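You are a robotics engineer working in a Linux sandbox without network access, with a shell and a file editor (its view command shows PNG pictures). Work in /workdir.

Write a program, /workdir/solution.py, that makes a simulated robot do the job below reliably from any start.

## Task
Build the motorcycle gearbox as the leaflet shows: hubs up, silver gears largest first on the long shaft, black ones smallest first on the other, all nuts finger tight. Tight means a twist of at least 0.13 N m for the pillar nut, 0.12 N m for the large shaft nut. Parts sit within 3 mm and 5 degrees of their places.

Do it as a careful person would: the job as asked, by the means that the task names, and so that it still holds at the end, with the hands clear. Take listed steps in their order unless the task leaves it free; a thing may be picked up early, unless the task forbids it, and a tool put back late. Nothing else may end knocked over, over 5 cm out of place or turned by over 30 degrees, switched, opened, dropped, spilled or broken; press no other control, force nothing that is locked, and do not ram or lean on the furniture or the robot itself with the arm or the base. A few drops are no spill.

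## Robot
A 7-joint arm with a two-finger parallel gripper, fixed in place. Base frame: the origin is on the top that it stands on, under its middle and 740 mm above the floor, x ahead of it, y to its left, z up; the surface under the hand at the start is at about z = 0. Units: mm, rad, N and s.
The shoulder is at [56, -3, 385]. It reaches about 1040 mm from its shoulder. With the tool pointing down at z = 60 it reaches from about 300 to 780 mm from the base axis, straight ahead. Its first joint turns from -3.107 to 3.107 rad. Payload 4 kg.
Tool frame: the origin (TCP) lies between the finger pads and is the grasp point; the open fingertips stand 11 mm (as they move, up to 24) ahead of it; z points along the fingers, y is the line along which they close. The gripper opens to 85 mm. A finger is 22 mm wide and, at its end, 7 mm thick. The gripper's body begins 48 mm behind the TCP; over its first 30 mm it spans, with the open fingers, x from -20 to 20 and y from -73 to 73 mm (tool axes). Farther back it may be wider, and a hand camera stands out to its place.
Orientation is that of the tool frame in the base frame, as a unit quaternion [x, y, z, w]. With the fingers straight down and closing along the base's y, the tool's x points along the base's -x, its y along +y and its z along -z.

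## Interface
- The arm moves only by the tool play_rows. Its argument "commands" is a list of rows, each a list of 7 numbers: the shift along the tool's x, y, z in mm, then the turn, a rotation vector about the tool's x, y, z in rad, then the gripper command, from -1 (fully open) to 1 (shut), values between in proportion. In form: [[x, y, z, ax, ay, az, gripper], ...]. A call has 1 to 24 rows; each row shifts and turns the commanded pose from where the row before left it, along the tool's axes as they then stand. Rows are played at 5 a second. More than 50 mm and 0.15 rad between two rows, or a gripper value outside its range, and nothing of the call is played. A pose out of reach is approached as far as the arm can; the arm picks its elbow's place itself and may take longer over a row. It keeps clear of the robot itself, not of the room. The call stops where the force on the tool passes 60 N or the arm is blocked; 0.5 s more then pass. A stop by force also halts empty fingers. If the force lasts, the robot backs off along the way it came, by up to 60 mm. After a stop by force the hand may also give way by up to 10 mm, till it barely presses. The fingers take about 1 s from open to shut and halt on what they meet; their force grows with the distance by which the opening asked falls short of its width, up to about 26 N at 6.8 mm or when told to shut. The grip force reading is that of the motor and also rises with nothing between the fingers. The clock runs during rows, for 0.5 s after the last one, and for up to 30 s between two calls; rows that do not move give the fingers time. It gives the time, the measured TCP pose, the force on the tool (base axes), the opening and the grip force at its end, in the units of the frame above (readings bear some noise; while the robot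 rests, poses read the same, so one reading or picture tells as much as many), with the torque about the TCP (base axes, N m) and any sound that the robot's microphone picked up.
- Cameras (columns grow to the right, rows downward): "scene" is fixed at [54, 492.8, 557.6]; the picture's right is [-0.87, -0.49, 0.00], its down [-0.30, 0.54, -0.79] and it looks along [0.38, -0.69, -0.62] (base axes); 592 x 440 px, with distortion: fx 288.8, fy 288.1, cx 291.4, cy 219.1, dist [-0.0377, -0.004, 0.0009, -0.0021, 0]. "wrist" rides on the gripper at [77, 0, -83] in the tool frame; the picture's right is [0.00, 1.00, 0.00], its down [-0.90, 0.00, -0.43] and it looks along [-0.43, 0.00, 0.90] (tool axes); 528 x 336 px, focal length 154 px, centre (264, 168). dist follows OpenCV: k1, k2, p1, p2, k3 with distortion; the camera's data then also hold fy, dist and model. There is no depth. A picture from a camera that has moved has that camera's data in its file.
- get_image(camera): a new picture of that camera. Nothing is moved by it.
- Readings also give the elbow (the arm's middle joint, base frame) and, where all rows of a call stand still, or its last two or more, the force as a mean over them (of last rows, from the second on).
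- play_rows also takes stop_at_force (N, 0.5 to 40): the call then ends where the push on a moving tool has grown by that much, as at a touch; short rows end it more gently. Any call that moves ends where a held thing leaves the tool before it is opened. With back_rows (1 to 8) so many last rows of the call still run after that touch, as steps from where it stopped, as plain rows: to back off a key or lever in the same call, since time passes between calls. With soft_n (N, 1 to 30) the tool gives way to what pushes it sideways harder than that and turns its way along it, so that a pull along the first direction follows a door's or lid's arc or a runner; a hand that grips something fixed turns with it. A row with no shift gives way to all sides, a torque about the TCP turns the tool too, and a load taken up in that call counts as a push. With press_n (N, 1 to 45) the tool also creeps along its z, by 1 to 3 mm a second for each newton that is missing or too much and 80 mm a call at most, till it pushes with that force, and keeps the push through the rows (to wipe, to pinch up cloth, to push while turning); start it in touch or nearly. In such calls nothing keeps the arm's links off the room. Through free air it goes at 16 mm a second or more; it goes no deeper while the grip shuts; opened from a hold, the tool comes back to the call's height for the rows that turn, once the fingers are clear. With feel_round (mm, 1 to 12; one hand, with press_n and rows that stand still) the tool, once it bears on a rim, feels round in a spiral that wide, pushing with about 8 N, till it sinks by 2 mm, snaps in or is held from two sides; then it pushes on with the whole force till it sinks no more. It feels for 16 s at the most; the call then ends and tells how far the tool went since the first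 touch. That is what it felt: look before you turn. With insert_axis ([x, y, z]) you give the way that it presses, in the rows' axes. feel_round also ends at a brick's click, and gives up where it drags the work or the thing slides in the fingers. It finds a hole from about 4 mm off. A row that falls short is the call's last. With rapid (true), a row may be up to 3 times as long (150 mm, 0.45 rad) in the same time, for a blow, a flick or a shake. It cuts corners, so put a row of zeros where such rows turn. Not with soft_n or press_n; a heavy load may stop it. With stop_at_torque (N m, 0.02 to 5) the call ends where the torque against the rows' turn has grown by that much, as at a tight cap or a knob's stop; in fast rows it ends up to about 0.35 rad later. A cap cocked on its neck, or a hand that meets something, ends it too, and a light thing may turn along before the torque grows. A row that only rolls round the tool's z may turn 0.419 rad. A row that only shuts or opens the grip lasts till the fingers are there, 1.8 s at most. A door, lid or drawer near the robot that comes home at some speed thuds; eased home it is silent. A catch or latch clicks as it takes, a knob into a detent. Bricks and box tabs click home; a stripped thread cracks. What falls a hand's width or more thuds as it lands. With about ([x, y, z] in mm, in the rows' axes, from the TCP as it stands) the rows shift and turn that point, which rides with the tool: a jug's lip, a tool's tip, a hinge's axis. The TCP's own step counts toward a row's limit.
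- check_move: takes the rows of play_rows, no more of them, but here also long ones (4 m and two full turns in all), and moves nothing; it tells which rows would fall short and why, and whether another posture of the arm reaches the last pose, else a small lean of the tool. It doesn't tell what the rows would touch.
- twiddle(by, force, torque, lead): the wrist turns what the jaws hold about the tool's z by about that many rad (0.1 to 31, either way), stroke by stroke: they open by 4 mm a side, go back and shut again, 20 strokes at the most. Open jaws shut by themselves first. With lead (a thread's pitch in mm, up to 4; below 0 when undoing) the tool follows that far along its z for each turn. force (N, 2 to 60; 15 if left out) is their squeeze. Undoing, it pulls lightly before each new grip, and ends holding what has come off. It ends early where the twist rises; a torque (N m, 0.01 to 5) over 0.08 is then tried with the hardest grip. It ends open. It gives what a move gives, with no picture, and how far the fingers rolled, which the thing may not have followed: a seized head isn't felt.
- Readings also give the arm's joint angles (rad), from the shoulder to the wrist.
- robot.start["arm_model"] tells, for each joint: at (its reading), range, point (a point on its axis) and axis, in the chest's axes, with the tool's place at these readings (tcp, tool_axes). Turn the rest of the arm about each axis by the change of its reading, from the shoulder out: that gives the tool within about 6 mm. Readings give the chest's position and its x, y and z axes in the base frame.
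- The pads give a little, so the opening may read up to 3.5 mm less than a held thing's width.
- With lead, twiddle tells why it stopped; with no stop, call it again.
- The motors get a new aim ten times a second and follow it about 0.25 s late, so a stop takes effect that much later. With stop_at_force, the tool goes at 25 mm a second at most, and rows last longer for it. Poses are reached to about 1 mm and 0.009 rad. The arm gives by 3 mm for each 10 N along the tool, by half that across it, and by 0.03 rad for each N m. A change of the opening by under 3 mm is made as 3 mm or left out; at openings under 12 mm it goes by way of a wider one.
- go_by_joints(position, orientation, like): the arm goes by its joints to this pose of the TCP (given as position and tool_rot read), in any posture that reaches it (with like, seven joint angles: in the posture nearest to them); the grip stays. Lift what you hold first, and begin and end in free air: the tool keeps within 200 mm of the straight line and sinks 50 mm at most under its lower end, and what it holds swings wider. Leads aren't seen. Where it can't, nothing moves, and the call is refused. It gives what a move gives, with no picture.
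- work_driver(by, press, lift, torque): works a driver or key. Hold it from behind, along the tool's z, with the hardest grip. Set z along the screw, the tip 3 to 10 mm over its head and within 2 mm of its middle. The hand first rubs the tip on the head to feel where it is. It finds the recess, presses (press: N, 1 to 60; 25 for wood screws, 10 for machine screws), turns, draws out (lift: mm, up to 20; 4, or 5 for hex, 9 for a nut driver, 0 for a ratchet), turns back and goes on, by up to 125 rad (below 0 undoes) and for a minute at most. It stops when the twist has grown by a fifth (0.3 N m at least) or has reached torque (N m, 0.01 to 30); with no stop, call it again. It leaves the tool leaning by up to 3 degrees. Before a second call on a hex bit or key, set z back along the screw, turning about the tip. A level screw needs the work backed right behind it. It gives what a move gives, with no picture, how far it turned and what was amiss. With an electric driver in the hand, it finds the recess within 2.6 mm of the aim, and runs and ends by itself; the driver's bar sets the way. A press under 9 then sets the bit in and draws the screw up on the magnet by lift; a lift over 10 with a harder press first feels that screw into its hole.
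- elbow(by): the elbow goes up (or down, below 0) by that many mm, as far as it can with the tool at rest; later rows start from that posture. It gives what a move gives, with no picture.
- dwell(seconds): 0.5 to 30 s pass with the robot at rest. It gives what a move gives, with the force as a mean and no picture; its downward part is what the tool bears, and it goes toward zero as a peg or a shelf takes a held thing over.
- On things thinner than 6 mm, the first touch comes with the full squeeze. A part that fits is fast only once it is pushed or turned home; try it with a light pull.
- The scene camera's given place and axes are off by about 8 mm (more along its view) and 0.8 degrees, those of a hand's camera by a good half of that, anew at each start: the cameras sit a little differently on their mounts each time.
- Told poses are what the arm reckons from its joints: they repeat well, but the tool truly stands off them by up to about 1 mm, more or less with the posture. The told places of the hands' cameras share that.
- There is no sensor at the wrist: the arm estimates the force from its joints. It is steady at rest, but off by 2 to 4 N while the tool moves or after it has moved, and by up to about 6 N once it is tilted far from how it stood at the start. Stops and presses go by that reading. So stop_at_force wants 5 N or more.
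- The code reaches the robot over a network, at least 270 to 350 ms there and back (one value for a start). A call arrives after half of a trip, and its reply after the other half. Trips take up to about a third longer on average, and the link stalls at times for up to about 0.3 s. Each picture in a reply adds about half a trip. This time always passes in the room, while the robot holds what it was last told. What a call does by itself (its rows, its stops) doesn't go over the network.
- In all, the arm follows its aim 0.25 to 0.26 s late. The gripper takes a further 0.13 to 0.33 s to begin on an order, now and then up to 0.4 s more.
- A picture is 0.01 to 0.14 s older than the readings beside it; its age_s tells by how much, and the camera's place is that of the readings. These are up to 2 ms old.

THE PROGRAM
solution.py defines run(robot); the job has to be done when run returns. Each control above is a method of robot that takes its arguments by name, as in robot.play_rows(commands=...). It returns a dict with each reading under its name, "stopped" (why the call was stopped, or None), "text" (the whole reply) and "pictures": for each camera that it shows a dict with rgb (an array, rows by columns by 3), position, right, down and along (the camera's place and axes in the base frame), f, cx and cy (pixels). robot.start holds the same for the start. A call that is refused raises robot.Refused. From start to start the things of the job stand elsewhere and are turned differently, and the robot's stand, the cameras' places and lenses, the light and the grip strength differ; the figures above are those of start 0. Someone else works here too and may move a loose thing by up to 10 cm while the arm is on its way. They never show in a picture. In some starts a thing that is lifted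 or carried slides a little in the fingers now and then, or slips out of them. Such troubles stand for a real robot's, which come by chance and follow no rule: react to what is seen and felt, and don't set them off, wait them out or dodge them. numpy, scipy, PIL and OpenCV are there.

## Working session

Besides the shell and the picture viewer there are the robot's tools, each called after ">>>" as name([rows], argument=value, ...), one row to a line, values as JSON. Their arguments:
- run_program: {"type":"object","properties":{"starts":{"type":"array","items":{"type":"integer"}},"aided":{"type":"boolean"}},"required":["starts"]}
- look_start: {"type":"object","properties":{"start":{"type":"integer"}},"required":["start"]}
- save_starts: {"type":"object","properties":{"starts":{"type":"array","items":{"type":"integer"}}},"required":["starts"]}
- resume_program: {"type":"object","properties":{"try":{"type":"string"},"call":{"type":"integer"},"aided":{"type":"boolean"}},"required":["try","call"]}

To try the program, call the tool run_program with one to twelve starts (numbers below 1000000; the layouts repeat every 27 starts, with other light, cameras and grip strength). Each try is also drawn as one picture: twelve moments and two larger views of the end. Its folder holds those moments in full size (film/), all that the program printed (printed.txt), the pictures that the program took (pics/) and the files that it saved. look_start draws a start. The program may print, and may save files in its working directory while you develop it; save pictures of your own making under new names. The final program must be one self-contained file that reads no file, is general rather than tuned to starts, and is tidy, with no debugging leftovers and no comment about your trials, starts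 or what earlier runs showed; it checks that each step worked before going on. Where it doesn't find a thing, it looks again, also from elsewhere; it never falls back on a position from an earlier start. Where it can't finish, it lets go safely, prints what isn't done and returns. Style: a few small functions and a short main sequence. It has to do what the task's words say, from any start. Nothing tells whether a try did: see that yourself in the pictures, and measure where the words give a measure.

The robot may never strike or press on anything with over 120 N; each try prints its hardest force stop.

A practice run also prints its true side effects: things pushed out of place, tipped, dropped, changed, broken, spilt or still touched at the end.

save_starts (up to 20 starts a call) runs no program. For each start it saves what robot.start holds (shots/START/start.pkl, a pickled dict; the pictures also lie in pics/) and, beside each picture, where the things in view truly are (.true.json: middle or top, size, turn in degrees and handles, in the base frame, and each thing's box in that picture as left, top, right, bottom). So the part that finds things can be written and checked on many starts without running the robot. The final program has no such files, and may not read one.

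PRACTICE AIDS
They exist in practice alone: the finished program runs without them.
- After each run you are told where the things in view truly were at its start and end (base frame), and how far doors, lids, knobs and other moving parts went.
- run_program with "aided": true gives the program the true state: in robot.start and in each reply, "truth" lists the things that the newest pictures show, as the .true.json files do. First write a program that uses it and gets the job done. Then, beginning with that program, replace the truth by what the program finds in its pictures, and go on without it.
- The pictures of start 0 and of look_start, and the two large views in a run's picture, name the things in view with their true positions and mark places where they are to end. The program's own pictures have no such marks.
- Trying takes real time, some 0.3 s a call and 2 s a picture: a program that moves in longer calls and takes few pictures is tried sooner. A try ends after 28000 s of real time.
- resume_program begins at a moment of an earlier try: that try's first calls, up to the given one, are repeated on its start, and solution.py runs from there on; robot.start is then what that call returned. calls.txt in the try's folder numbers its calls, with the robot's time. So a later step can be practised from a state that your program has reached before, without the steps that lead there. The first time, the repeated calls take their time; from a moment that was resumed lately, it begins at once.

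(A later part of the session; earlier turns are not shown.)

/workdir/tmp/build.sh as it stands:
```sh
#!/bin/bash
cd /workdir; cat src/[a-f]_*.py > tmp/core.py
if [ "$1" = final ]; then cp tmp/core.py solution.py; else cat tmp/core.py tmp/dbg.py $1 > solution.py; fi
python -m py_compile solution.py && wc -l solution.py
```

>>> run_program(starts=[363,364,400,405,406,407])

```text
start 363: the program ran to its end; ended at 297 s after 129 calls; force stops 0; side effects: none; picture: runs/040_start363/film.png
truly, at the start (base frame, mm): largest silver gear middle [389.0, 410.0, 9.0], turned 31.0 degrees; smallest black gear middle [-74.0, 341.0, 9.0], turned -164.0 degrees; large silver gear middle [776.0, 202.0, 9.0], turned -72.0 degrees; small black gear middle [58.0, 434.0, 9.0], turned -177.0 degrees; small silver gear middle [378.0, 104.0, 9.0], turned -110.0 degrees; large black gear middle [221.0, 232.0, 9.0], turned 163.0 degrees; smallest silver gear middle [851.0, 227.0, 9.0], turned 69.0 degrees; largest black gear middle [182.0, 93.0, 9.0], turned -78.0 degrees; pillar sleeve middle [292.0, 365.0, 38.0], turned 29.0 degrees; red shaft bearing middle [567.0, 321.0, 5.0], turned -26.0 degrees; pillar sleeve middle [134.0, 247.0, 9.0], turned -6.0 degrees; red shaft bearing middle [652.0, 395.0, 5.0], turned -76.0 degrees; bearing bridge middle [179.0, 314.0, 6.0], turned 2.0 degrees; front sprocket middle [686.0, 473.0, 8.0], turned -86.0 degrees; pillar nut middle [266.0, 411.0, 6.0], turned 24.0 degrees; pillar nut middle [740.0, 267.0, 6.0], turned 141.0 degrees
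truly, at the end (base frame, mm): largest silver gear middle [389.0, 410.0, 9.0], turned 31.0 degrees; smallest black gear middle [-74.0, 341.0, 9.0], turned -164.0 degrees; large silver gear middle [776.0, 202.0, 9.0], turned -72.0 degrees; small black gear middle [58.0, 434.0, 9.0], turned -177.0 degrees; small silver gear middle [378.0, 104.0, 9.0], turned -110.0 degrees; large black gear middle [221.0, 232.0, 9.0], turned 163.0 degrees; smallest silver gear middle [851.0, 227.0, 9.0], turned 69.0 degrees; largest black gear middle [182.0, 93.0, 9.0], turned -78.0 degrees; pillar sleeve middle [469.0, 250.0, 58.0], turned -5.0 degrees; red shaft bearing middle [567.0, 321.0, 5.0], turned -26.0 degrees; pillar sleeve middle [330.0, 250.0, 58.0], turned -46.0 degrees; red shaft bearing middle [652.0, 395.0, 5.0], turned -76.0 degrees; bearing bridge middle [340.0, 319.0, 12.0], turned -2.0 degrees; front sprocket middle [686.0, 473.0, 8.0], turned -86.0 degrees; pillar nut middle [266.0, 411.0, 6.0], turned 24.0 degrees; pillar nut middle [740.0, 267.0, 6.0], turned 141.0 degrees
Stopped: test over. Not done: bearing bridge, shaft bearing, shaft bearing, largest silver gear, smallest black gear, large silver gear, small black gear, small silver gear, large black gear, smallest silver gear, largest black gear, pillar nut, pillar nut, front sprocket, large shaft nut

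start 364: the program ran to its end; ended at 769 s after 306 calls; force stops 0; side effects: none; picture: runs/040_start364/film.png
truly, at the start (base frame, mm): largest silver gear middle [519.0, 8.0, 9.0], turned -163.0 degrees; smallest black gear middle [436.0, 72.0, 9.0], turned -43.0 degrees; large silver gear middle [407.0, -217.0, 9.0], turned 116.0 degrees; small black gear middle [374.0, 157.0, 9.0], turned -81.0 degrees; small silver gear middle [830.0, -156.0, 9.0], turned 11.0 degrees; large black gear middle [151.0, -88.0, 9.0], turned 21.0 degrees; smallest silver gear middle [537.0, -145.0, 9.0], turned -78.0 degrees; largest black gear middle [137.0, 267.0, 9.0], turned -98.0 degrees; pillar sleeve middle [159.0, 112.0, 38.0], turned -58.0 degrees; red shaft bearing middle [787.0, -284.0, 5.0], turned 1.0 degrees; pillar sleeve middle [301.0, 349.0, 38.0], turned 30.0 degrees; red shaft bearing middle [604.0, -300.0, 5.0], turned -159.0 degrees; bearing bridge middle [253.0, 234.0, 6.0], turned 42.0 degrees; front sprocket middle [718.0, -120.0, 8.0], turned -79.0 degrees; pillar nut middle [401.0, 320.0, 6.0], turned -84.0 degrees; pillar nut middle [604.0, -201.0, 6.0], turned 71.0 degrees
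truly, at the end (base frame, mm): largest silver gear middle [519.0, 8.0, 9.0], turned -163.0 degrees; smallest black gear middle [436.0, 72.0, 9.0], turned -43.0 degrees; large silver gear middle [407.0, -217.0, 9.0], turned 116.0 degrees; small black gear middle [374.0, 157.0, 9.0], turned -81.0 degrees; small silver gear middle [830.0, -156.0, 9.0], turned 11.0 degrees; large black gear middle [151.0, -88.0, 9.0], turned 21.0 degrees; smallest silver gear middle [537.0, -145.0, 9.0], turned -78.0 degrees; largest black gear middle [137.0, 267.0, 9.0], turned -98.0 degrees; pillar sleeve middle [340.0, 14.0, 58.0], turned -90.0 degrees; red shaft bearing middle [374.0, -21.0, 104.0], turned 22.0 degrees; red shaft bearing middle [406.0, -27.0, 112.0], turned -126.0 degrees; bearing bridge middle [389.0, -36.0, 102.0], turned -45.0 degrees; front sprocket middle [718.0, -120.0, 8.0], turned -79.0 degrees; pillar nut middle [401.0, 320.0, 6.0], turned -84.0 degrees; pillar nut middle [604.0, -201.0, 6.0], turned 71.0 degrees; large shaft nut middle [494.0, -231.0, 6.0], turned -164.0 degrees
Stopped: test over. Not done: shaft bearing, largest silver gear, smallest black gear, large silver gear, small black gear, small silver gear, large black gear, smallest silver gear, largest black gear, pillar nut, pillar nut, front sprocket, large shaft nut

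start 400: the program ran to its end; ended at 456 s after 195 calls; force stops 0; side effects: none; picture: runs/040_start400/film.png
truly, at the start (base frame, mm): largest silver gear middle [278.0, -458.0, 9.0], turned 41.0 degrees; smallest black gear middle [629.0, 47.0, 9.0], turned -114.0 degrees; large silver gear middle [27.0, -208.0, 9.0], turned 132.0 degrees; small black gear middle [327.0, 241.0, 9.0], turned -88.0 degrees; small silver gear middle [83.0, -421.0, 9.0], turned 130.0 degrees; large black gear middle [714.0, 81.0, 9.0], turned 64.0 degrees; smallest silver gear middle [226.0, -258.0, 9.0], turned -44.0 degrees; largest black gear middle [508.0, 109.0, 9.0], turned 124.0 degrees; pillar sleeve middle [552.0, 1.0, 50.0], turned -3.0 degrees; red shaft bearing middle [345.0, -173.0, 5.0], turned -4.0 degrees; pillar sleeve middle [397.0, -23.0, 44.0], turned -56.0 degrees; red shaft bearing middle [303.0, -286.0, 5.0], turned -131.0 degrees; bearing bridge middle [524.0, -36.0, 6.0], turned 42.0 degrees; front sprocket middle [174.0, -173.0, 8.0], turned 66.0 degrees; pillar nut middle [337.0, 117.0, 6.0], turned -87.0 degrees; pillar nut middle [119.0, -262.0, 6.0], turned -71.0 degrees
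truly, at the end (base frame, mm): largest silver gear middle [278.0, -458.0, 9.0], turned 41.0 degrees; large silver gear middle [27.0, -208.0, 9.0], turned 132.0 degrees; small black gear middle [327.0, 241.0, 9.0], turned -88.0 degrees; small silver gear middle [83.0, -421.0, 9.0], turned 130.0 degrees; large black gear middle [714.0, 81.0, 9.0], turned 64.0 degrees; smallest silver gear middle [226.0, -258.0, 9.0], turned -44.0 degrees; largest black gear middle [508.0, 109.0, 9.0], turned 124.0 degrees; pillar sleeve middle [367.0, 15.0, 58.0], turned -18.0 degrees; red shaft bearing middle [333.0, -20.0, 104.0], turned 24.0 degrees; pillar sleeve middle [268.0, -84.0, 58.0], turned -26.0 degrees; red shaft bearing middle [306.0, -286.0, 5.0], turned -134.0 degrees; bearing bridge middle [318.0, -35.0, 102.0], turned 45.0 degrees; front sprocket middle [174.0, -173.0, 8.0], turned 66.0 degrees; pillar nut middle [119.0, -262.0, 6.0], turned -71.0 degrees; large shaft nut middle [238.0, -323.0, 6.0], turned -158.0 degrees; leaflet middle [596.0, -213.0, 133.0], turned -139.0 degrees
Stopped: the shaft bearing does not go down to its seat. Not done: shaft bearing, shaft bearing, largest silver gear, smallest black gear, large silver gear, small black gear, small silver gear, large black gear, smallest silver gear, largest black gear, pillar nut, pillar nut, front sprocket, large shaft nut

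start 405: the program ran to its end; ended at 372 s after 164 calls; force stops 0; side effects: none; picture: runs/040_start405/film.png
truly, at the start (base frame, mm): largest silver gear middle [700.0, -286.0, 9.0], turned 57.0 degrees; smallest black gear middle [549.0, -51.0, 9.0], turned 83.0 degrees; large silver gear middle [598.0, -228.0, 9.0], turned 105.0 degrees; small black gear middle [330.0, 30.0, 9.0], turned -36.0 degrees; small silver gear middle [763.0, -445.0, 9.0], turned 126.0 degrees; large black gear middle [419.0, 256.0, 9.0], turned -178.0 degrees; smallest silver gear middle [774.0, -338.0, 9.0], turned -135.0 degrees; largest black gear middle [265.0, -187.0, 9.0], turned -143.0 degrees; pillar sleeve middle [448.0, 147.0, 38.0], turned -106.0 degrees; red shaft bearing middle [602.0, 2.0, 5.0], turned -146.0 degrees; pillar sleeve middle [498.0, 130.0, 38.0], turned -178.0 degrees; red shaft bearing middle [605.0, -126.0, 5.0], turned 41.0 degrees; bearing bridge middle [487.0, 73.0, 6.0], turned 178.0 degrees; front sprocket middle [844.0, -225.0, 8.0], turned 110.0 degrees; pillar nut middle [217.0, 320.0, 6.0], turned 98.0 degrees; pillar nut middle [628.0, -443.0, 6.0], turned 143.0 degrees
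truly, at the end (base frame, mm): largest silver gear middle [700.0, -286.0, 9.0], turned 57.0 degrees; smallest black gear middle [549.0, -51.0, 9.0], turned 83.0 degrees; large silver gear middle [598.0, -228.0, 9.0], turned 105.0 degrees; small black gear middle [330.0, 30.0, 9.0], turned -36.0 degrees; small silver gear middle [763.0, -445.0, 9.0], turned 126.0 degrees; large black gear middle [419.0, 256.0, 9.0], turned -178.0 degrees; smallest silver gear middle [774.0, -338.0, 9.0], turned -135.0 degrees; largest black gear middle [265.0, -187.0, 9.0], turned -143.0 degrees; pillar sleeve middle [410.0, -56.0, 58.0], turned -121.0 degrees; red shaft bearing middle [445.0, -91.0, 104.0], turned -72.0 degrees; pillar sleeve middle [509.0, -156.0, 58.0], turned 76.0 degrees; red shaft bearing middle [475.0, -121.0, 104.0], turned 23.0 degrees; bearing bridge middle [460.0, -106.0, 102.0], turned 135.0 degrees; front sprocket middle [844.0, -225.0, 8.0], turned 110.0 degrees; pillar nut middle [217.0, 320.0, 6.0], turned 98.0 degrees; large shaft nut middle [642.0, -30.0, 6.0], turned 30.0 degrees
The shaft bearing slipped out over its post and is taken to have fallen on to it.
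Stopped: test over. Not done: largest silver gear, smallest black gear, large silver gear, small black gear, small silver gear, large black gear, smallest silver gear, largest black gear, pillar nut, pillar nut, front sprocket, large shaft nut

start 406: the program ran to its end; ended at 340 s after 141 calls; force stops 0; side effects: none; picture: runs/040_start406/film.png
truly, at the start (base frame, mm): largest silver gear middle [324.0, -270.0, 9.0], turned -103.0 degrees; smallest black gear middle [360.0, -159.0, 9.0], turned 22.0 degrees; large silver gear middle [163.0, -307.0, 9.0], turned 89.0 degrees; small black gear middle [755.0, 52.0, 9.0], turned -89.0 degrees; small silver gear middle [-7.0, -164.0, 9.0], turned -69.0 degrees; large black gear middle [469.0, 40.0, 9.0], turned 115.0 degrees; smallest silver gear middle [87.0, -376.0, 9.0], turned -122.0 degrees; largest black gear middle [191.0, 126.0, 9.0], turned 127.0 degrees; pillar sleeve middle [584.0, 194.0, 38.0], turned 64.0 degrees; red shaft bearing middle [434.0, -52.0, 5.0], turned -91.0 degrees; pillar sleeve middle [514.0, 200.0, 38.0], turned 147.0 degrees; red shaft bearing middle [106.0, -237.0, 5.0], turned -74.0 degrees; bearing bridge middle [608.0, 258.0, 6.0], turned -69.0 degrees; front sprocket middle [313.0, -498.0, 8.0], turned 40.0 degrees; pillar nut middle [248.0, -233.0, 6.0], turned 104.0 degrees; large shaft nut middle [213.0, -363.0, 6.0], turned 139.0 degrees
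truly, at the end (base frame, mm): largest silver gear middle [324.0, -270.0, 9.0], turned -103.0 degrees; smallest black gear middle [360.0, -159.0, 9.0], turned 22.0 degrees; large silver gear middle [163.0, -307.0, 9.0], turned 89.0 degrees; small black gear middle [755.0, 52.0, 9.0], turned -89.0 degrees; small silver gear middle [-7.0, -164.0, 9.0], turned -69.0 degrees; large black gear middle [469.0, 40.0, 9.0], turned 115.0 degrees; smallest silver gear middle [87.0, -376.0, 9.0], turned -122.0 degrees; largest black gear middle [191.0, 126.0, 9.0], turned 127.0 degrees; red shaft bearing middle [333.0, -20.0, 104.0], turned -90.0 degrees; pillar sleeve middle [268.0, -85.0, 58.0], turned 131.0 degrees; red shaft bearing middle [303.0, -50.0, 104.0], turned 1.0 degrees; bearing bridge middle [318.0, -35.0, 102.0], turned -135.0 degrees; front sprocket middle [313.0, -498.0, 8.0], turned 40.0 degrees; pillar nut middle [248.0, -233.0, 6.0], turned 104.0 degrees; large shaft nut middle [213.0, -363.0, 6.0], turned 139.0 degrees; leaflet middle [560.0, -281.0, 133.0], turned -133.0 degrees
The shaft bearing slipped out over its post and is taken to have fallen on to it.
The shaft bearing slipped out over its post and is taken to have fallen on to it.
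Stopped: test over. Not done: largest silver gear, smallest black gear, large silver gear, small black gear, small silver gear, large black gear, smallest silver gear, largest black gear, pillar nut, pillar nut, front sprocket, large shaft nut

start 407: the program ran to its end; ended at 554 s after 251 calls; force stops 0; side effects: none; picture: runs/040_start407/film.png
truly, at the start (base frame, mm): largest silver gear middle [482.0, 41.0, 9.0], turned 36.0 degrees; smallest black gear middle [322.0, 496.0, 9.0], turned -139.0 degrees; large silver gear middle [369.0, 277.0, 9.0], turned -11.0 degrees; small black gear middle [134.0, 514.0, 9.0], turned 0.0 degrees; small silver gear middle [270.0, -47.0, 9.0], turned 173.0 degrees; large black gear middle [264.0, 554.0, 9.0], turned -86.0 degrees; smallest silver gear middle [379.0, -39.0, 9.0], turned -66.0 degrees; largest black gear middle [50.0, 428.0, 9.0], turned -125.0 degrees; pillar sleeve middle [260.0, 634.0, 38.0], turned -92.0 degrees; red shaft bearing middle [394.0, 378.0, 5.0], turned 147.0 degrees; pillar sleeve middle [116.0, 572.0, 38.0], turned 175.0 degrees; red shaft bearing middle [208.0, 86.0, 5.0], turned -16.0 degrees; bearing bridge middle [489.0, 655.0, 6.0], turned -79.0 degrees; front sprocket middle [392.0, 147.0, 8.0], turned -150.0 degrees; pillar nut middle [390.0, 484.0, 6.0], turned 114.0 degrees; pillar nut middle [436.0, 294.0, 6.0], turned -67.0 degrees
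truly, at the end (base frame, mm): largest silver gear middle [482.0, 41.0, 9.0], turned 36.0 degrees; smallest black gear middle [322.0, 496.0, 9.0], turned -139.0 degrees; large silver gear middle [369.0, 277.0, 9.0], turned -11.0 degrees; small black gear middle [134.0, 514.0, 9.0], turned 0.0 degrees; small silver gear middle [270.0, -47.0, 9.0], turned 173.0 degrees; large black gear middle [264.0, 554.0, 9.0], turned -86.0 degrees; smallest silver gear middle [379.0, -39.0, 9.0], turned -66.0 degrees; largest black gear middle [50.0, 428.0, 9.0], turned -125.0 degrees; red shaft bearing middle [250.0, 321.0, 104.0], turned 138.0 degrees; pillar sleeve middle [250.0, 370.0, 58.0], turned 27.0 degrees; red shaft bearing middle [250.0, 279.0, 104.0], turned 20.0 degrees; bearing bridge middle [250.0, 300.0, 102.0], turned -90.0 degrees; front sprocket middle [392.0, 147.0, 8.0], turned -150.0 degrees; pillar nut middle [390.0, 484.0, 6.0], turned 114.0 degrees; pillar nut middle [436.0, 294.0, 6.0], turned -67.0 degrees; large shaft nut middle [275.0, -127.0, 6.0], turned -134.0 degrees
The shaft bearing slipped out over its post and is taken to have fallen on to it.
Stopped: test over. Not done: largest silver gear, smallest black gear, large silver gear, small black gear, small silver gear, large black gear, smallest silver gear, largest black gear, pillar nut, pillar nut, front sprocket, large shaft nut
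```

```bash
cd /workdir; tmp/build.sh final; for r in runs/040_*; do echo "== $r"; grep -E "DROP|TROUBLE|CRASH|astray|regrip|press_home|lower|^ DONE|set_down" -A0 $r/log.txt | grep -v '^--' | awk '/DROP/{p=1} p{print} /DONE/{p=0}' | sed 's/\[call.*//; s/(gap.*//; s/F=.*//; s/  */ /g' | cut -c1-60 | tr '\n' ';'; echo; grep -A3 " regrip" $r/log.txt | grep -o "w=[0-9.]*" | tr '\n' ' '; echo; done
```

```text
1268 solution.py
== runs/040_start363


== runs/040_start364
 DROP [ 0.8 -1.9 0. ]; lower -> 165.00; regrip shaft bearing@-21 [ 0. -0. 25.3] 110.00 ; astray -> True; TROUBLE the shaft bearing has fallen beside its post; lower -> 113.16; TROUBLE the shaft bearing does not go on; set_down [ 789. -283.4 27.4] h-14l15 ; lower -> 110.00; press_home -> 0; DONE shaft bearing@-21 [];
w=42.0 w=42.0 w=14.7 
== runs/040_start400
 DROP [ 1.4 -2. 0. ]; lower -> 165.00; regrip shaft bearing@-21 [ 0. -0. 25.3] 110.00 ; astray -> True; TROUBLE the shaft bearing has fallen beside its post; lower -> 116; TROUBLE the shaft bearing does not go on; set_down [ 302.9 -285.3 25.3] h-54l0 ; lower -> 110.00; press_home -> 9.19; regrip shaft bearing@-21 [ 0. -0. 25.3] 109.19 ; lower -> 110.00; press_home -> 8.99; regrip shaft bearing@-21 [ 0. -0. 25.3] 108.99 ; lower -> 110.00; press_home -> 9.19; regrip shaft bearing@-21 [ 0. -0. 25.3] 109.19 ; set_down [ 305.1 -286.2 25.3] h-99l-0 ;
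w=42.2 w=42.2 w=17.9 w=41.4 w=41.4 w=31.2 w=41.4 w=41.4 w=31.2 w=41.4 w=41.4 w=31.5 
== runs/040_start405
 DROP [-1.5 -0.2 0. ]; lower -> 165.00; regrip shaft bearing@-21 [ 0. -0. 25.3] 110.00 ; TROUBLE the shaft bearing has not fallen into place; set_down [ 604.1 -124.6 25.3] h4l-0 ; lower -> 110.00; press_home -> 0; DONE shaft bearing@-21 []; DROP [-0.1 -1.8 0. ]; lower -> 165.00; regrip shaft bearing@21 [ 0. -0. 25.3] 110.00 ; astray -> False; press_home -> 0; DONE shaft bearing@21 [];
w=42.0 w=42.0 w=32.0 w=42.0 w=42.0 w=14.8 
== runs/040_start406
 DROP [ 0.5 -1.5 0. ]; lower -> 165.00; regrip shaft bearing@-21 [ 0. -0. 25.3] 110.00 ; astray -> False; press_home -> 0; DONE shaft bearing@-21 []; DROP [-0.2 -1.5 0. ]; lower -> 165.00; regrip shaft bearing@21 [ 4.2 -0. 26.3] 110.00 ; astray -> False; press_home -> 0; DONE shaft bearing@21 [];
w=42.0 w=42.0 w=14.8 w=42.0 w=42.0 w=14.8 
== runs/040_start407
 DROP [-2.1 -1.2 0. ]; lower -> 165.00; regrip shaft bearing@-21 [ 7.8 -0. 26.2] 110.00 ; TROUBLE the shaft bearing has not fallen into place; set_down [209.3 85.4 27.4] h24l-15 ; lower -> 110.00; press_home -> 0; DONE shaft bearing@-21 []; DROP [-1.2 0.1 0. ]; lower -> 165.00; regrip shaft bearing@21 [ 7.8 -0. 26.2] 110.00 ; astray -> False; press_home -> 0; DONE shaft bearing@21 [];
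w=41.9 w=41.9 w=32.3 w=41.9 w=41.9 w=14.7 
```

```bash
cd /workdir; ls; wc -l src/*; cat tmp/build.sh
```

```text
__pycache__
pics
runs
shots
solution.py
src
start0
tmp
  182 src/a_arm.py
   53 src/b_view.py
  287 src/c_parts.py
  142 src/d_space.py
  177 src/e_worker.py
  427 src/f_job.py
 1268 total
#!/bin/bash
cd /workdir; cat src/[a-f]_*.py > tmp/core.py
if [ "$1" = final ]; then cp tmp/core.py solution.py; else cat tmp/core.py tmp/dbg.py $1 > solution.py; fi
python -m py_compile solution.py && wc -l solution.py
```

```bash
cd /workdir; cat src/e_worker.py src/f_job.py
```

```text
# ---------------------------------------------------------------- looking and getting about

class Scout(Arm):
    """The arm with its hand camera and what it has found out about the bench."""

    def __init__(self, robot, wanted):
        super().__init__(robot)
        self.wanted = wanted        # the kinds still to be fitted, the next one first
        self.fixed = STAND          # balls of all that stays where it is
        self.posts = []             # what shows at these places has been fitted
        self.load = []              # the box round what the hand holds
        self.pictures, self.mount = [], np.zeros(6)
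        self.space, self.spots = Space(), []

    def parts(self):
        return identify(self.spots, self.wanted)

    def candidates(self):
        """The spots taken for the next kind."""
        return [spot for kind, spot in zip(self.wanted, self.parts()) if spot and kind is self.wanted[0]]

    def known(self, but=None):
        return np.vstack([self.fixed, *(spot.balls() for spot in self.parts() if spot and spot is not but)])

    def obstacles(self, but=None):
        return np.vstack([self.known(but), self.space.clutter(self.known())])

    def gaps(self, balls, boxes, p, R):
        """For each pose, the least of what the arm has to spare in reach and in room (mm)."""
        p, R = np.array(p), np.broadcast_to(R, (len(p), 3, 3))
        q, spare = posture(p, R)
        gaps = np.minimum(self.space.wall_gaps(p, R), np.where(spare < 0, spare - 50, spare + 2))
        able = spare >= 0
        if able.any():
            gaps[able] = np.minimum(gaps[able], clearance(balls, boxes, *pose_at(q[able])))
        return gaps

    def vias(self, balls, boxes, p, R, q):
        """Joint angles that lead up from one end of a route by the roomiest steps, with the tool as it is and upright."""
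        upright, steps = tool_axes(np.arctan2(R[0, 1], -R[1, 1]), 0.), np.vstack([0 * UP, 35 * circle(8)]) + 50 * UP
        for _ in range(7):
            tries = np.minimum(p + steps, [np.inf, np.inf, 400])
            awkward = np.linalg.norm(steps, axis=1) / 4 + abs(apart(tries, SHOULDER) - 480) / 10
            p = tries[np.argmax(np.minimum(self.gaps(balls, boxes, tries, R), 35) - awkward)]
            yield from np.clip([wrist_like(posture(p, R)[0], q), posture(p, upright)[0]], -JOINT_LIMITS, JOINT_LIMITS)

    def route(self, p, R):
        """The shortest chain of joint angles to a pose that keeps clear of things, and the more so away from its ends."""
        def room(q):
            path = pose_at(q)
            return path[0], np.c_[clearance(balls, boxes, *path), self.space.wall_gaps(*path[:2]), path[0][:, 2] - 95]

        balls, boxes = self.obstacles(), hand_boxes(0, self.opening) + self.load
        start, goal = self.joints(), posture(p, R)[0]
        stops = np.array([start, goal, *self.vias(balls, boxes, self.p, self.R, start), *self.vias(balls, boxes, p, R, goal)])
        ends, end_gaps = room(stops[:2])
        costs, checked = 1 + cdist(stops, stops), set()
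        while True:
            onward, chain = dijkstra(costs, indices=1, return_predecessors=True)[1], [0]
            while chain[-1] != 1:
                chain.append(onward[chain[-1]])
            legs = set(zip(chain, chain[1:])) - checked
            if not legs:
                return stops[chain[1:]]
            a, b = min(legs, key=min)
            places, gaps = room(np.linspace(stops[a], stops[b], int(16 * costs[a, b]) - 12))
            wanted = np.min(end_gaps - 4 + cdist(places, ends)[..., None] / 8, axis=1, initial=25)
            lacks = np.maximum([wanted - gaps, np.minimum(wanted, 0) - gaps], 0)
            costs[a, b] = costs[b, a] = costs[a, b] + np.sum(lacks[0] ** 2 / 80 + 3 * lacks[1])
            checked |= {(a, b), (b, a)}

    def travel(self, p, R):
        if not all(map(self.swing, self.route(p, R))):
            raise Trouble('a move was cut short')

    def take_in(self, picture):
        view = View(picture, self.mount)
        self.space.carve(view)
        self.spots = [spot for spot in track(self.spots, view) if all(apart(post, spot.foot) > 30 for post in self.posts)]
        return view

    def look(self):
        self.pictures.append(self.robot.get_image(camera='wrist')['pictures']['wrist'])
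        return self.take_in(self.pictures[-1])

    def look_at(self, target, nearest, swivel=0.):
        """Take a picture from as straight above and as near as can be; None if there is no such pose."""
        swivels, lean, distance = (values.ravel() for values in np.meshgrid(
            np.radians(np.arange(-150, 181, 30)), np.radians([-30, -20, -10, 0, 15, 30, 45, 60]),
            nearest + np.array([0, 40, 90, 150, 230])))
        R = tool_axes(azimuth(target) + swivel + swivels, lean)
        aside = np.clip(lean, -.14, .26)
        p = target - np.einsum('nij,nj->ni', R, CAMERA + distance[:, None] * turn('Y', -aside)[..., 2])
        q, spare = posture(p, R)
        awkward = 2 * abs(q[:, 4]) + 20 * np.maximum(q[:, 0] - 1.3, 0) + 20 * np.maximum(-q[:, 1], 0)
        cost = 10 * abs(lean) + 30 * abs(lean - aside) + 3 * abs(swivels) + distance / 20 + awkward
        balls, boxes = self.obstacles(), hand_boxes(0, self.opening)
        for i in np.argsort(cost):
            if spare[i] > 0 and self.gaps(balls, boxes, p[i:i + 1], R[i])[0] > 15:
                self.travel(p[i], R[i])
                return self.look()
        return None

    def sweep(self, height, swivel=0., enough=lambda: False):
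        """Look over the bench, beginning near the hand."""
        allowed = True
        self.space.seen_from[:] = np.inf
        while not enough() and (place := self.space.next_look(self.p, height, allowed)) is not None:
            allowed = allowed & (apart(self.space.places, place) > 100)
            self.look_at(place, height, swivel)

    def look_round(self, place):
        """Look from high up at the room all round a place, since what hasn't been seen counts as solid."""
        for way in circle(6):
            self.look_at(place + 100 * way, 400)

    def calibrate(self):
        """Correct the camera's mount, and go through all pictures again."""
        self.mount = self.mount + mount_error(filter(None, self.parts()))
        self.space, self.spots = Space(), []
        for picture in self.pictures:
            self.take_in(picture)

    def confirm(self, spot, swivel, aside=0):
        """Take a close look at a spot, from above or from somewhat aside; whether it shows."""
        aim = spot.foot + aside * level(azimuth(spot.foot) + swivel)
        view = self.look_at(aim, 170 + spot.kind.radius + spot.kind.height, swivel)
        if not (view and spot.seen_in(view)):
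            spot.doubt(.5)
        return view and spot.seen_in(view)

    def study(self):
        """Map the bench and the parts; the middle of the gearbox's base and its heading."""
        self.look()
        self.sweep(420)
        rough = self.space.reddest()
        for offset, swivel, distance in ((-100j, -1.6, 330), (0, -1.6, 280), (70, 0, 300), (-70, 0, 330),
                                         (0, 1.6, 280), (100j, 1.6, 330)):
            self.look_at(rough + abs(offset) * level(azimuth(rough) + np.angle(offset)), distance, swivel)
        self.calibrate()
        base = locate_base((View(picture, self.mount) for picture in self.pictures), rough)
        if not base:
            raise Trouble('the base is not in sight')
        return base

    def take_stock(self):
        """Look for missing parts and check the doubtful ones, so that none is in the way unawares."""
        for swivel in 0, 1.2, -1.2:
            self.sweep(320, swivel, lambda: all(self.parts()))
            for spot in filter(None, self.parts()):
                if spot.score() < 15:
                    self.confirm(spot, swivel)

    def find(self):
        """The spot of the next part, fresh from a close look; None if it doesn't show."""
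        for swivel, aside in (0, 0), (0, 70), (1.2, 70), (-1.2, 70), (.6, 0), (-.6, -70):
            self.sweep(320, swivel, self.candidates)
            spot = max(self.candidates(), key=lambda spot: (spot.kind.height, spot.score()), default=None)
            if not spot:
                break
            if self.confirm(spot, swivel, aside) and spot in self.candidates():
                return spot
        return None

    def find_tumbled(self):
        """Take for the next part whatever has newly come to lie on the bench."""
        for swivel in 0, 1.6, -1.6, .8, -.8:
            if (place := self.space.newcomer(self.known(), 2)) is not None:
                self.look_at(place, 230, swivel)
        view, place = self.look(), self.space.newcomer(self.known(), 5)
        if place is None:
            raise Trouble(f'the {self.wanted[0].name} is not in sight')
        self.spots.append(Spot(ROUND))
        self.spots[-1].add(view, {self.wanted[0]: (12, place, 0.)})
        return self.spots[-1]


# ---------------------------------------------------------------- the job

# A part goes on the post `along` the base's middle line. Its foot meets the post at the height `entry`
# and ends at `seat`; a nut is screwed for the last `thread` mm of the way.
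Step = namedtuple('Step', 'kind along seat entry thread pitch', defaults=(0, 0))
LONG, SHORT, PILLARS = 21, -21, (70, -70)
STEPS = [*(step for silver, black, seat in zip(SILVER_GEARS, BLACK_GEARS, (23, 41, 59, 77))
           for step in (Step(silver, LONG, seat, 139), Step(black, SHORT, seat, 116))),
         *(Step(SLEEVE, along, 20, 122.5) for along in PILLARS),
         Step(BRIDGE, 0, 96, 122.5), Step(BEARING, LONG, 100, 139), Step(BEARING, SHORT, 100, 116),
         *(Step(PILLAR_NUT, along, 108, 122.5, 7, 1.25) for along in PILLARS),
         Step(SPROCKET, LONG, 109, 139), Step(SHAFT_NUT, LONG, 125, 139, 8, 1.5)]
BASE = np.array(slab((-117, -55), (117, 55), 6, 3) + slab((-97, -47), (97, 47), 22, 5)
                + column(LONG, 0, 20, 139, 7) + column(SHORT, 0, 20, 116, 7)
                + column(PILLARS[0], 0, 20, 122.5, 5) + column(PILLARS[1], 0, 20, 122.5, 5))
OVER = 165.     # a foot at this height passes over the posts
TOUCH = 7       # N
TIGHT = .18     # N m: what the nuts need, and the error of the reading
LEANS = np.radians([0, 8, -8, 15, -15, 22, -22, 30, -30, 38, -38, 45, 52, 58])
FLAT_LEANS = np.radians([70, 64, 58])   # a gear gripped like this
TIPPED = np.radians(-65)                # and let go like this tips over

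# How the tool is to stand, the least room that leaves, and how it takes the part on (a slant, a height or an angle).
Way = namedtuple('Way', 'worth gap heading lean extent', defaults=(0,))


def headings(kind, yaw):
    """The headings at which the jaws close on a part properly."""
    degrees = {BRIDGE: [0, 180], ASKEW: [-27, 27, 153, 207], LYING: [0, 180], ENDWAYS: [90, 270]}
    return yaw + np.radians(degrees.get(kind, range(0, 360, 15)))


def grip_pose(kind, foot, heading, lean):
    """Where the tool grips a part: the lowest corner of the fingertips at the kind's floor, and near its axis."""
    R, edge = tool_axes(heading, lean), -7 * np.clip(lean / .26, -1, 1)
    point = foot + (kind.floor + (11 - abs(edge)) * abs(np.sin(lean))) * UP
    return point + kind.beyond * np.sign(lean) * level(heading) - R @ [edge, 0, tip_ahead(kind.width)], R


def lift(heading, slant):
    """The way up after a grip."""
    return -80 * tool_axes(heading, slant)[:, 2]


def held_as(kind, lean):
    """A gripped part's foot in the tool frame, and the lean at which the part is upright."""
    p, R = grip_pose(kind, np.zeros(3), 0., lean)
    if kind is LYING:
        return ([38 * np.sign(lean), 0, 9.5] - p) @ R, lean - np.copysign(np.pi / 2, lean)
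    return -p @ R, lean


class Planner(Scout):
    """Chooses how the tool stands for each part of the job."""

    def __init__(self, robot):
        super().__init__(robot, [step.kind for step in STEPS])
        self.middle = self.yaw = None
        self.misses = []    # the place and way of each grip that failed

    def prepare(self):
        self.jaws(30)
        self.line(np.r_[self.p[:2], max(self.p[2], 340)])
        self.twist(SHOULDER, min(1.2 - azimuth(self.p), 0))     # away from the stand's mast
        self.middle, self.yaw = self.study()
        self.fixed = np.vstack([STAND, np.c_[self.middle + BASE[:, :3] @ turn('Z', self.yaw).T, BASE[:, 3]]])
        self.posts = [self.post(step, 0) for step in STEPS]
        self.take_stock()

    def post(self, step, height):
        return self.middle + step.along * level(self.yaw) + height * UP

    def missed(self, foot):
        return [way for place, way in self.misses if apart(place, foot) < 15]

    def way_to_take(self, kind, foot, heading, lean, balls):
        """The extent is the slant of the lift: steep, or where that lacks room, back the way that the hand came.
        A way like one that has failed here counts as tighter."""
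        p, R = grip_pose(kind, foot, heading, lean)
        steep = np.clip(lean, -.3, .3)
        stops = [p, p - 45 * R[:, 2], p - 90 * R[:, 2], p + lift(heading, steep) / 2, p + lift(heading, steep)]
        gaps = self.gaps(balls, hand_boxes(kind.width, kind.gape), stops, R)
        gap, slant = max((gaps.min(), steep), (min(*gaps[:3], 2) - 2, lean))
        for way in self.missed(foot):
            if between(way.heading, heading) < .6 and abs(way.lean - lean) < .2:
                gap = min(gap, 2) - 3
        return Way(min(gap, 12) - between(heading, azimuth(foot)), gap, heading, lean, slant)

    def way_to_fit(self, step, hold, heading, lean, balls):
        """The extent is the lowest height to which the hand can bring the part's foot."""
        R, rest = tool_axes(heading, lean), step.seat + step.thread
        drops = np.array([0] if step.thread else [38, 30, 24, 18, 14, 10, 6, 3, 0])
        heights = np.r_[OVER, step.entry, rest + drops[drops <= max(step.entry - 14 - rest, 10)]]
        stops = [self.post(step, height) - R @ hold for height in heights]
        gaps = np.minimum.accumulate(self.gaps(balls, hand_boxes(step.kind.width + 3, step.kind.width + 10), stops, R))
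        last = np.flatnonzero(gaps >= min(gaps[2], 2))[-1]
        worth = min(gaps[last], 6) - (heights[last] - rest) / 5 - between(heading, azimuth(stops[0]))
        return Way(worth, gaps[last], heading, lean, heights[last])

    def plan(self, step, spot):
        """The ways to take the part and to fit it, at one lean: with room, little lean and little drop."""
        balls, plans = self.obstacles(but=spot), []
        there, here = (balls[apart(balls, place) < 450] for place in (spot.foot, self.middle))
        for lean in LEANS[abs(LEANS) > .45] if spot.kind is LYING else LEANS:
            hold, upright = held_as(spot.kind, lean)
            cost = 2 * max(abs(lean), abs(upright))
            if not plans or max(plans)[0] < 2 - cost:
                take = max(self.way_to_take(spot.kind, spot.foot, h, lean, there) for h in headings(spot.kind, spot.yaw))
< truncated lines 288-294 >
... these kinds, and a free place in easy reach to bring it to."""
        balls = self.obstacles(but=spot)
        kind, take = max(((kind, self.way_to_take(kind, spot.foot, heading, lean, balls))
                          for kind in kinds for heading, lean in product(headings(kind, spot.yaw), leans)),
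                         key=lambda pair: min(pair[1].gap, 10) - abs(pair[1].lean - leans[0]))
        free = np.minimum(self.space.CELL * ndimage.distance_transform_edt(~self.space.under(balls)), self.space.inland - 40)
        awkward = abs(apart(self.space.places, SHOULDER) - 520) / 4 + 40 * abs(azimuth(self.space.places))
        return kind, take, self.space.best(np.minimum(free, 110) - awkward)

    def way_to_screw(self, step):
        """The longest stroke, at the least lean, that the arm can make round the nut."""
        balls, boxes, ways = self.obstacles(), hand_boxes(step.kind.width + 3, step.kind.gape), []
        balls = balls[apart(balls, self.middle) < 450]
        for stroke, lean, heading in product(np.radians([180, 120, 60]), LEANS[:9], headings(step.kind, 0)):
            bound = 3 + stroke / 2 - 5 * abs(lean)
            if not ways or max(ways).worth < bound:
                p, R = map(np.array, zip(*(grip_pose(step.kind, self.post(step, step.seat), h, lean)
                                           for h in heading - np.linspace(0, stroke, 7))))
                q, spare = posture(p, R)
                if spare.min() > 0 and abs(np.diff(q, axis=0)).max() < 1:
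                    gap = self.gaps(balls, boxes, np.vstack([p, p + 45 * UP]), np.vstack([R, R])).min()
                    ways.append(Way(bound + min(gap - 2, 0) + min(spare.min() / 40 - 1, 0), gap, heading, lean, stroke))
        if not ways:
            raise Stuck(f'the {step.kind.name} is out of reach')
        return max(ways)


class Fitter(Planner):
    """Takes the parts and fits them."""
    attempt = taken_at = bulk = None    # of the latest grip: place and way, the tool's pose, the box round the part

    def holds(self, kind):
        return kind.width - 4 < self.width() < kind.gape - 6

    def grip(self, spot, kind, way):
        """Hover for a last look, go down and shut the jaws."""
        foot, heading = spot.foot, way.heading
        self.jaws(kind.gape)
        p, R = grip_pose(kind, foot, heading, way.lean)
        self.travel(p - 90 * R[:, 2], R)
        self.look()
        if spot.family not in (ROUND, SLEEVE):
            heading = min(headings(kind, spot.yaw), key=lambda h: between(h, way.heading))
        if spot not in self.candidates() or apart(spot.foot, foot) > 10 or between(heading, way.heading) > .13:
            raise Trouble(f'the {kind.name} is no longer where it was')
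        if self.way_to_take(kind, spot.foot, heading, way.lean, self.obstacles(but=spot)).gap < min(way.gap - 4, 0):
            raise Trouble(f'something is in the way of the {kind.name}')
        p, R = grip_pose(kind, spot.foot, heading, way.lean)
        self.follow([(p - 40 * R[:, 2], R)])
        self.line(p, stop_at_force=TOUCH)
        if np.linalg.norm(self.p - p) < 3.5:
            self.jaws(0)
        if self.width() < 5:    # it is lower than this kind
            spot.scores[spot.kind] /= 5
        if self.opening or not self.holds(kind):
            raise Trouble(f'the fingers missed the {kind.name}')

    def take(self, spot, kind, way):
        """Grip the part and lift it."""
        self.attempt = spot.foot, way
        try:
            self.grip(spot, kind, way)
        except Trouble:
            self.misses.append(self.attempt)
            raise
        points = (spot.balls()[:, :3] - self.p) @ self.R
        self.load = self.bulk = [(points.min(0), points.max(0), 0)]
        self.taken_at = self.p, self.R
        self.space.solid[:, self.space.under(spot.balls())] = False
        self.spots.remove(spot)
        self.line(self.p + lift(way.heading, way.extent))
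        if self.now['stopped'] or not self.holds(kind):
            raise Trouble(f'the {kind.name} did not come up')

    def shift(self, spot, kind, take, place, lean):
        """Bring a part to another place."""
        balls = self.obstacles(but=spot)
        put = max(self.way_to_take(kind, place, heading, lean, balls) for heading in headings(SLEEVE, 0))
        if min(take.gap, put.gap) < -12:
            self.misses.append((spot.foot, take))
            raise Trouble(f'the {kind.name} is out of reach')
        self.take(spot, kind, take)
        self.set_down(*grip_pose(kind, place, put.heading, lean))

    def make_room(self, spot, kinds):
        kind, take, place = self.plan_shift(spot, kinds, LEANS)
        self.shift(spot, kind, take, place, take.lean)
        raise Trouble(f'there is no room to fit the {kind.name}')

    def turn_over(self, spot, kind, leans):
        """Let a part go at a slant, so that it tips over; one that isn't in the open is first brought there."""
        kind, take, place = self.plan_shift(spot, [kind], leans)
        if apart(place, spot.foot) > 100:
            self.make_room(spot, [kind])
        self.shift(spot, kind, take, place + 50 * UP, TIPPED)
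        self.misses.clear()
        raise Trouble(f'the {kind.name} does not lie upright')

    def lower(self, step, hold, way):
        """Lower the held part along its post, feeling for the way; the height that its foot came to on the post."""
        def height():
            return (self.p + self.R @ hold)[2]
        goal = way.extent - 3 * (way.extent == step.seat + step.thread)
        for reach in 4, 4, 7, 7, None:
            if apart(self.p + self.R @ hold, self.post(step, 0)) > 9:   # it would slide down beside the post
                return step.entry
            if not self.holds(step.kind):
                return height()
            self.line(self.p + (goal - height()) * UP, stop_at_force=TOUCH)
            if height() < way.extent + 2 or not reach or not self.holds(step.kind):
                return height()
            if step.kind in BLACK_GEARS and height() < step.seat + 13:  # tooth on tooth
                self.line(self.p - 2 * UP)
                for angle in .26, -.52, .26:
                    self.twist(self.post(step, 0), angle)
            else:
                self.feel(reach, 8 if height() > step.entry - 4 else 12)

    def press_home(self, step, way):
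        """Straddle the post and press on the part just let go, or go as deep as the hand has room;
        how far the part is felt to stand above its seat."""
        kind, hub = step.kind, step.kind.height - step.kind.floor
        opening = 14 if kind is SLEEVE else 20 if kind.width < 30 else 24
        if kind.width < opening + 4:
            return 0
        p, R = grip_pose(kind, self.post(step, step.seat + hub), way.heading, way.lean)
        cramped = self.gaps(self.fixed, hand_boxes(opening, opening)[1:], [p], R)[0] < 1
        goal = p[2] + (way.extent - step.seat - hub if cramped else -5)
        for force in 12, 25:
            self.line(np.r_[self.p[:2], max(self.p[2] + hub, p[2]) + 8])
            self.jaws(opening)
            self.line(np.r_[self.p[:2], goal], stop_at_force=force)
            if self.p[2] < max(p[2], goal) + 3:
                return 0
        return self.p[2] - p[2]

    def regrip(self, step, hold, height):
        """Grip the part anew on its post; whether it is there."""
        self.jaws(step.kind.width + 10)
        self.line(self.post(step, height) - self.R @ hold, stop_at_force=TOUCH)
        self.jaws(0)
        self.load = self.bulk if self.holds(step.kind) else []
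        return bool(self.load)

    def hover(self, step, hold, way):
        """Go right over the post. A part that slips out on arriving there may still have fallen on to it."""
        R = tool_axes(way.heading, way.lean)
        p = self.post(step, OVER) - R @ hold
        try:
            self.travel(p, R)
        except Trouble:
            if self.holds(step.kind) or np.linalg.norm(self.p - p) > 15:
                raise

    def astray(self, step):
        """Whether a fallen part has missed its post: a bearing's pocket is bare, another part shows on the bench."""
        def on_bench():
            return len(self.candidates()) == self.wanted.count(step.kind)
        if step.kind is BEARING:
            top = self.post(step, step.seat + BEARING.height)
            view = self.look_at(top, 220)
            return not view or view.sample(view.blue, top + 12 * COMPASS).mean() > .4
        self.sweep(320, enough=on_bench)
        if not self.find():
            with suppress(Trouble):
                self.find_tumbled()
        return on_bench()

    def check_fall(self, step, hold, way):
        """Make sure that a part which slipped out right over its post has fallen on to it, and all the way."""
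        gripped = self.regrip(step, hold, way.extent)
        at_seat = (self.p + self.R @ hold)[2] < step.seat + step.thread + 2
        if gripped != at_seat:
            raise Trouble(f'the {step.kind.name} has not fallen into place')
        self.let_go()
        if not gripped:
            self.withdraw()
            if self.astray(step):
                raise Trouble(f'the {step.kind.name} has fallen beside its post')
            print(f'The {step.kind.name} slipped out over its post and is taken to have fallen on to it.')
            self.hover(step, hold, way)

    def put_on(self, step, hold, way):
        """Bring the held part on to its post and down to its seat, gripping it anew where it hangs."""
        self.hover(step, hold, way)
        for _ in range(3):
            height, held = self.lower(step, hold, way), self.holds(step.kind)
            if height > step.entry - 4 and held:
                self.misses.append(self.attempt)
                raise Trouble(f'the {step.kind.name} does not go on')
            self.let_go()
            if height > step.entry - 4:
                self.check_fall(step, hold, way)
            if height < step.seat + 2 or not (excess := self.press_home(step, way)):
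                return
            if not self.regrip(step, hold, step.seat + excess):
                raise Trouble(f'the {step.kind.name} is not on its post')
        raise Stuck(f'the {step.kind.name} does not go down to its seat')

    def torque(self, centre):
        """The torque on the tool about the upright through `centre`."""
        return self.now['moment'][2] + np.cross(self.p - centre, self.now['force'])[2] / 1000

    def stroke(self, kind, centre, angle):
        """Grip the nut, turn it and let go: the angle made, and the torque that it bore at the end."""
        idle = self.torque(centre)
        self.jaws(0)
        if not self.holds(kind):
            raise Trouble(f'the {kind.name} is not on its post')
        made = self.twist(centre, -angle, stop_at_torque=.25)
        for _ in range(15 if self.now['stopped'] else 0):
            made += self.twist(centre, -.04)
            if self.torque(centre) - idle > TIGHT + .12 or not self.holds(kind):
                break
        borne = self.torque(centre)
        self.jaws(kind.gape)
        return -made, borne - self.torque(centre)

    def screw(self, step):
        """Turn the nut down its thread, stroke by stroke, until it has borne the torque three times."""
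        centre, way, firm = self.post(step, step.seat), self.way_to_screw(step), 0
        p, R = grip_pose(step.kind, centre, way.heading, way.lean)
        self.persist(self.reach_down, p, R)
        to_go = 2 * np.pi * step.thread / step.pitch
        for _ in range(int(4 * to_go / way.extent)):
            angle, torque = self.stroke(step.kind, centre, way.extent)
            to_go -= angle
            firm += to_go < 0 and torque > TIGHT
            if firm == 3:
                return
            turns = turn('Z', np.linspace(-angle, 0, int(abs(angle) / .13) + 2)[1:])
            if not self.follow((centre + Z @ (p - centre), Z @ R) for Z in turns):
                self.persist(self.reach_down, p, R)
        raise Stuck(f'the {step.kind.name} does not get tight')

    def let_go(self):
        self.load = []
        self.jaws(max(self.width() + 10, 29))

    def reach_down(self, p, R, height=45):
        self.travel(p + height * UP, R)
        self.line(p, stop_at_force=TOUCH)

    def set_down(self, p, R):
        self.reach_down(p - 3 * UP, R, 83)
        self.let_go()

    def rise(self, height):
        if self.p[2] < height - 3:
            self.line(np.r_[self.p[:2], height])

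    def withdraw(self):
        """Put back what the hand still holds, and rise clear of the work."""
        if self.load and self.width() > 10:
            self.rise(OVER + 70)
        if self.load and self.width() > 10:
            self.set_down(*self.taken_at)
        if not self.opening:
            self.let_go()
        self.rise(OVER + 30)

    def find_upright(self):
        """The spot of the next part. One that doesn't show, or fails time and again, may lie on its hub or edge."""
        spot = self.find()
        misses = len(self.missed(spot.foot)) if spot and spot.kind in ROUND else 0
        if misses == 2 and spot.kind.teeth:
            self.turn_over(spot, spot.kind.upturned(), FLAT_LEANS)
        if misses % 3 == 2 or not spot:
            self.turn_over(spot or self.find_tumbled(), self.wanted[0].tumbled(), LEANS)
        return spot

    def fit(self, step):
        if step.kind.teeth > from_plate(self.post(step, 0)) + 5:
            raise Stuck(f"the robot's own stand leaves no room for the {step.kind.name} on its shaft")
        spot = self.find_upright()
        take, way = self.plan(step, spot)
        if take.gap < -2:
            self.look_round(spot.foot)
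            take, way = self.plan(step, spot)
        if min(take.gap, way.gap) < -12:
            self.make_room(spot, [spot.kind, *{LYING: [ENDWAYS], BRIDGE: [ASKEW]}.get(spot.kind, [])])
        self.take(spot, spot.kind, take)
        self.put_on(step, held_as(spot.kind, take.lean)[0], way)
        if step.thread:
            self.screw(step)
        self.fixed = np.vstack([self.fixed, step.kind.balls(self.post(step, step.seat), self.yaw)])
        self.wanted.pop(0)
        self.misses.clear()

    def persist(self, action, *arguments):
        """Do something, beginning anew from above after each setback."""
        for _ in range(28):
            try:
                self.withdraw()
                return action(*arguments)
            except Trouble as trouble:
                reason = str(trouble)
        raise Stuck(reason)


def run(robot):
    fitter = Fitter(robot)
    try:
        fitter.persist(fitter.prepare)
        for step in STEPS:
            fitter.persist(fitter.fit, step)
        print('The gearbox is built.')
    except (Stuck, robot.Refused) as reason:
        print(f'Stopped: {reason}. Not done:', ', '.join(kind.name for kind in fitter.wanted))
    with suppress(Stuck, robot.Refused):
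        fitter.persist(fitter.rise, 280)
```

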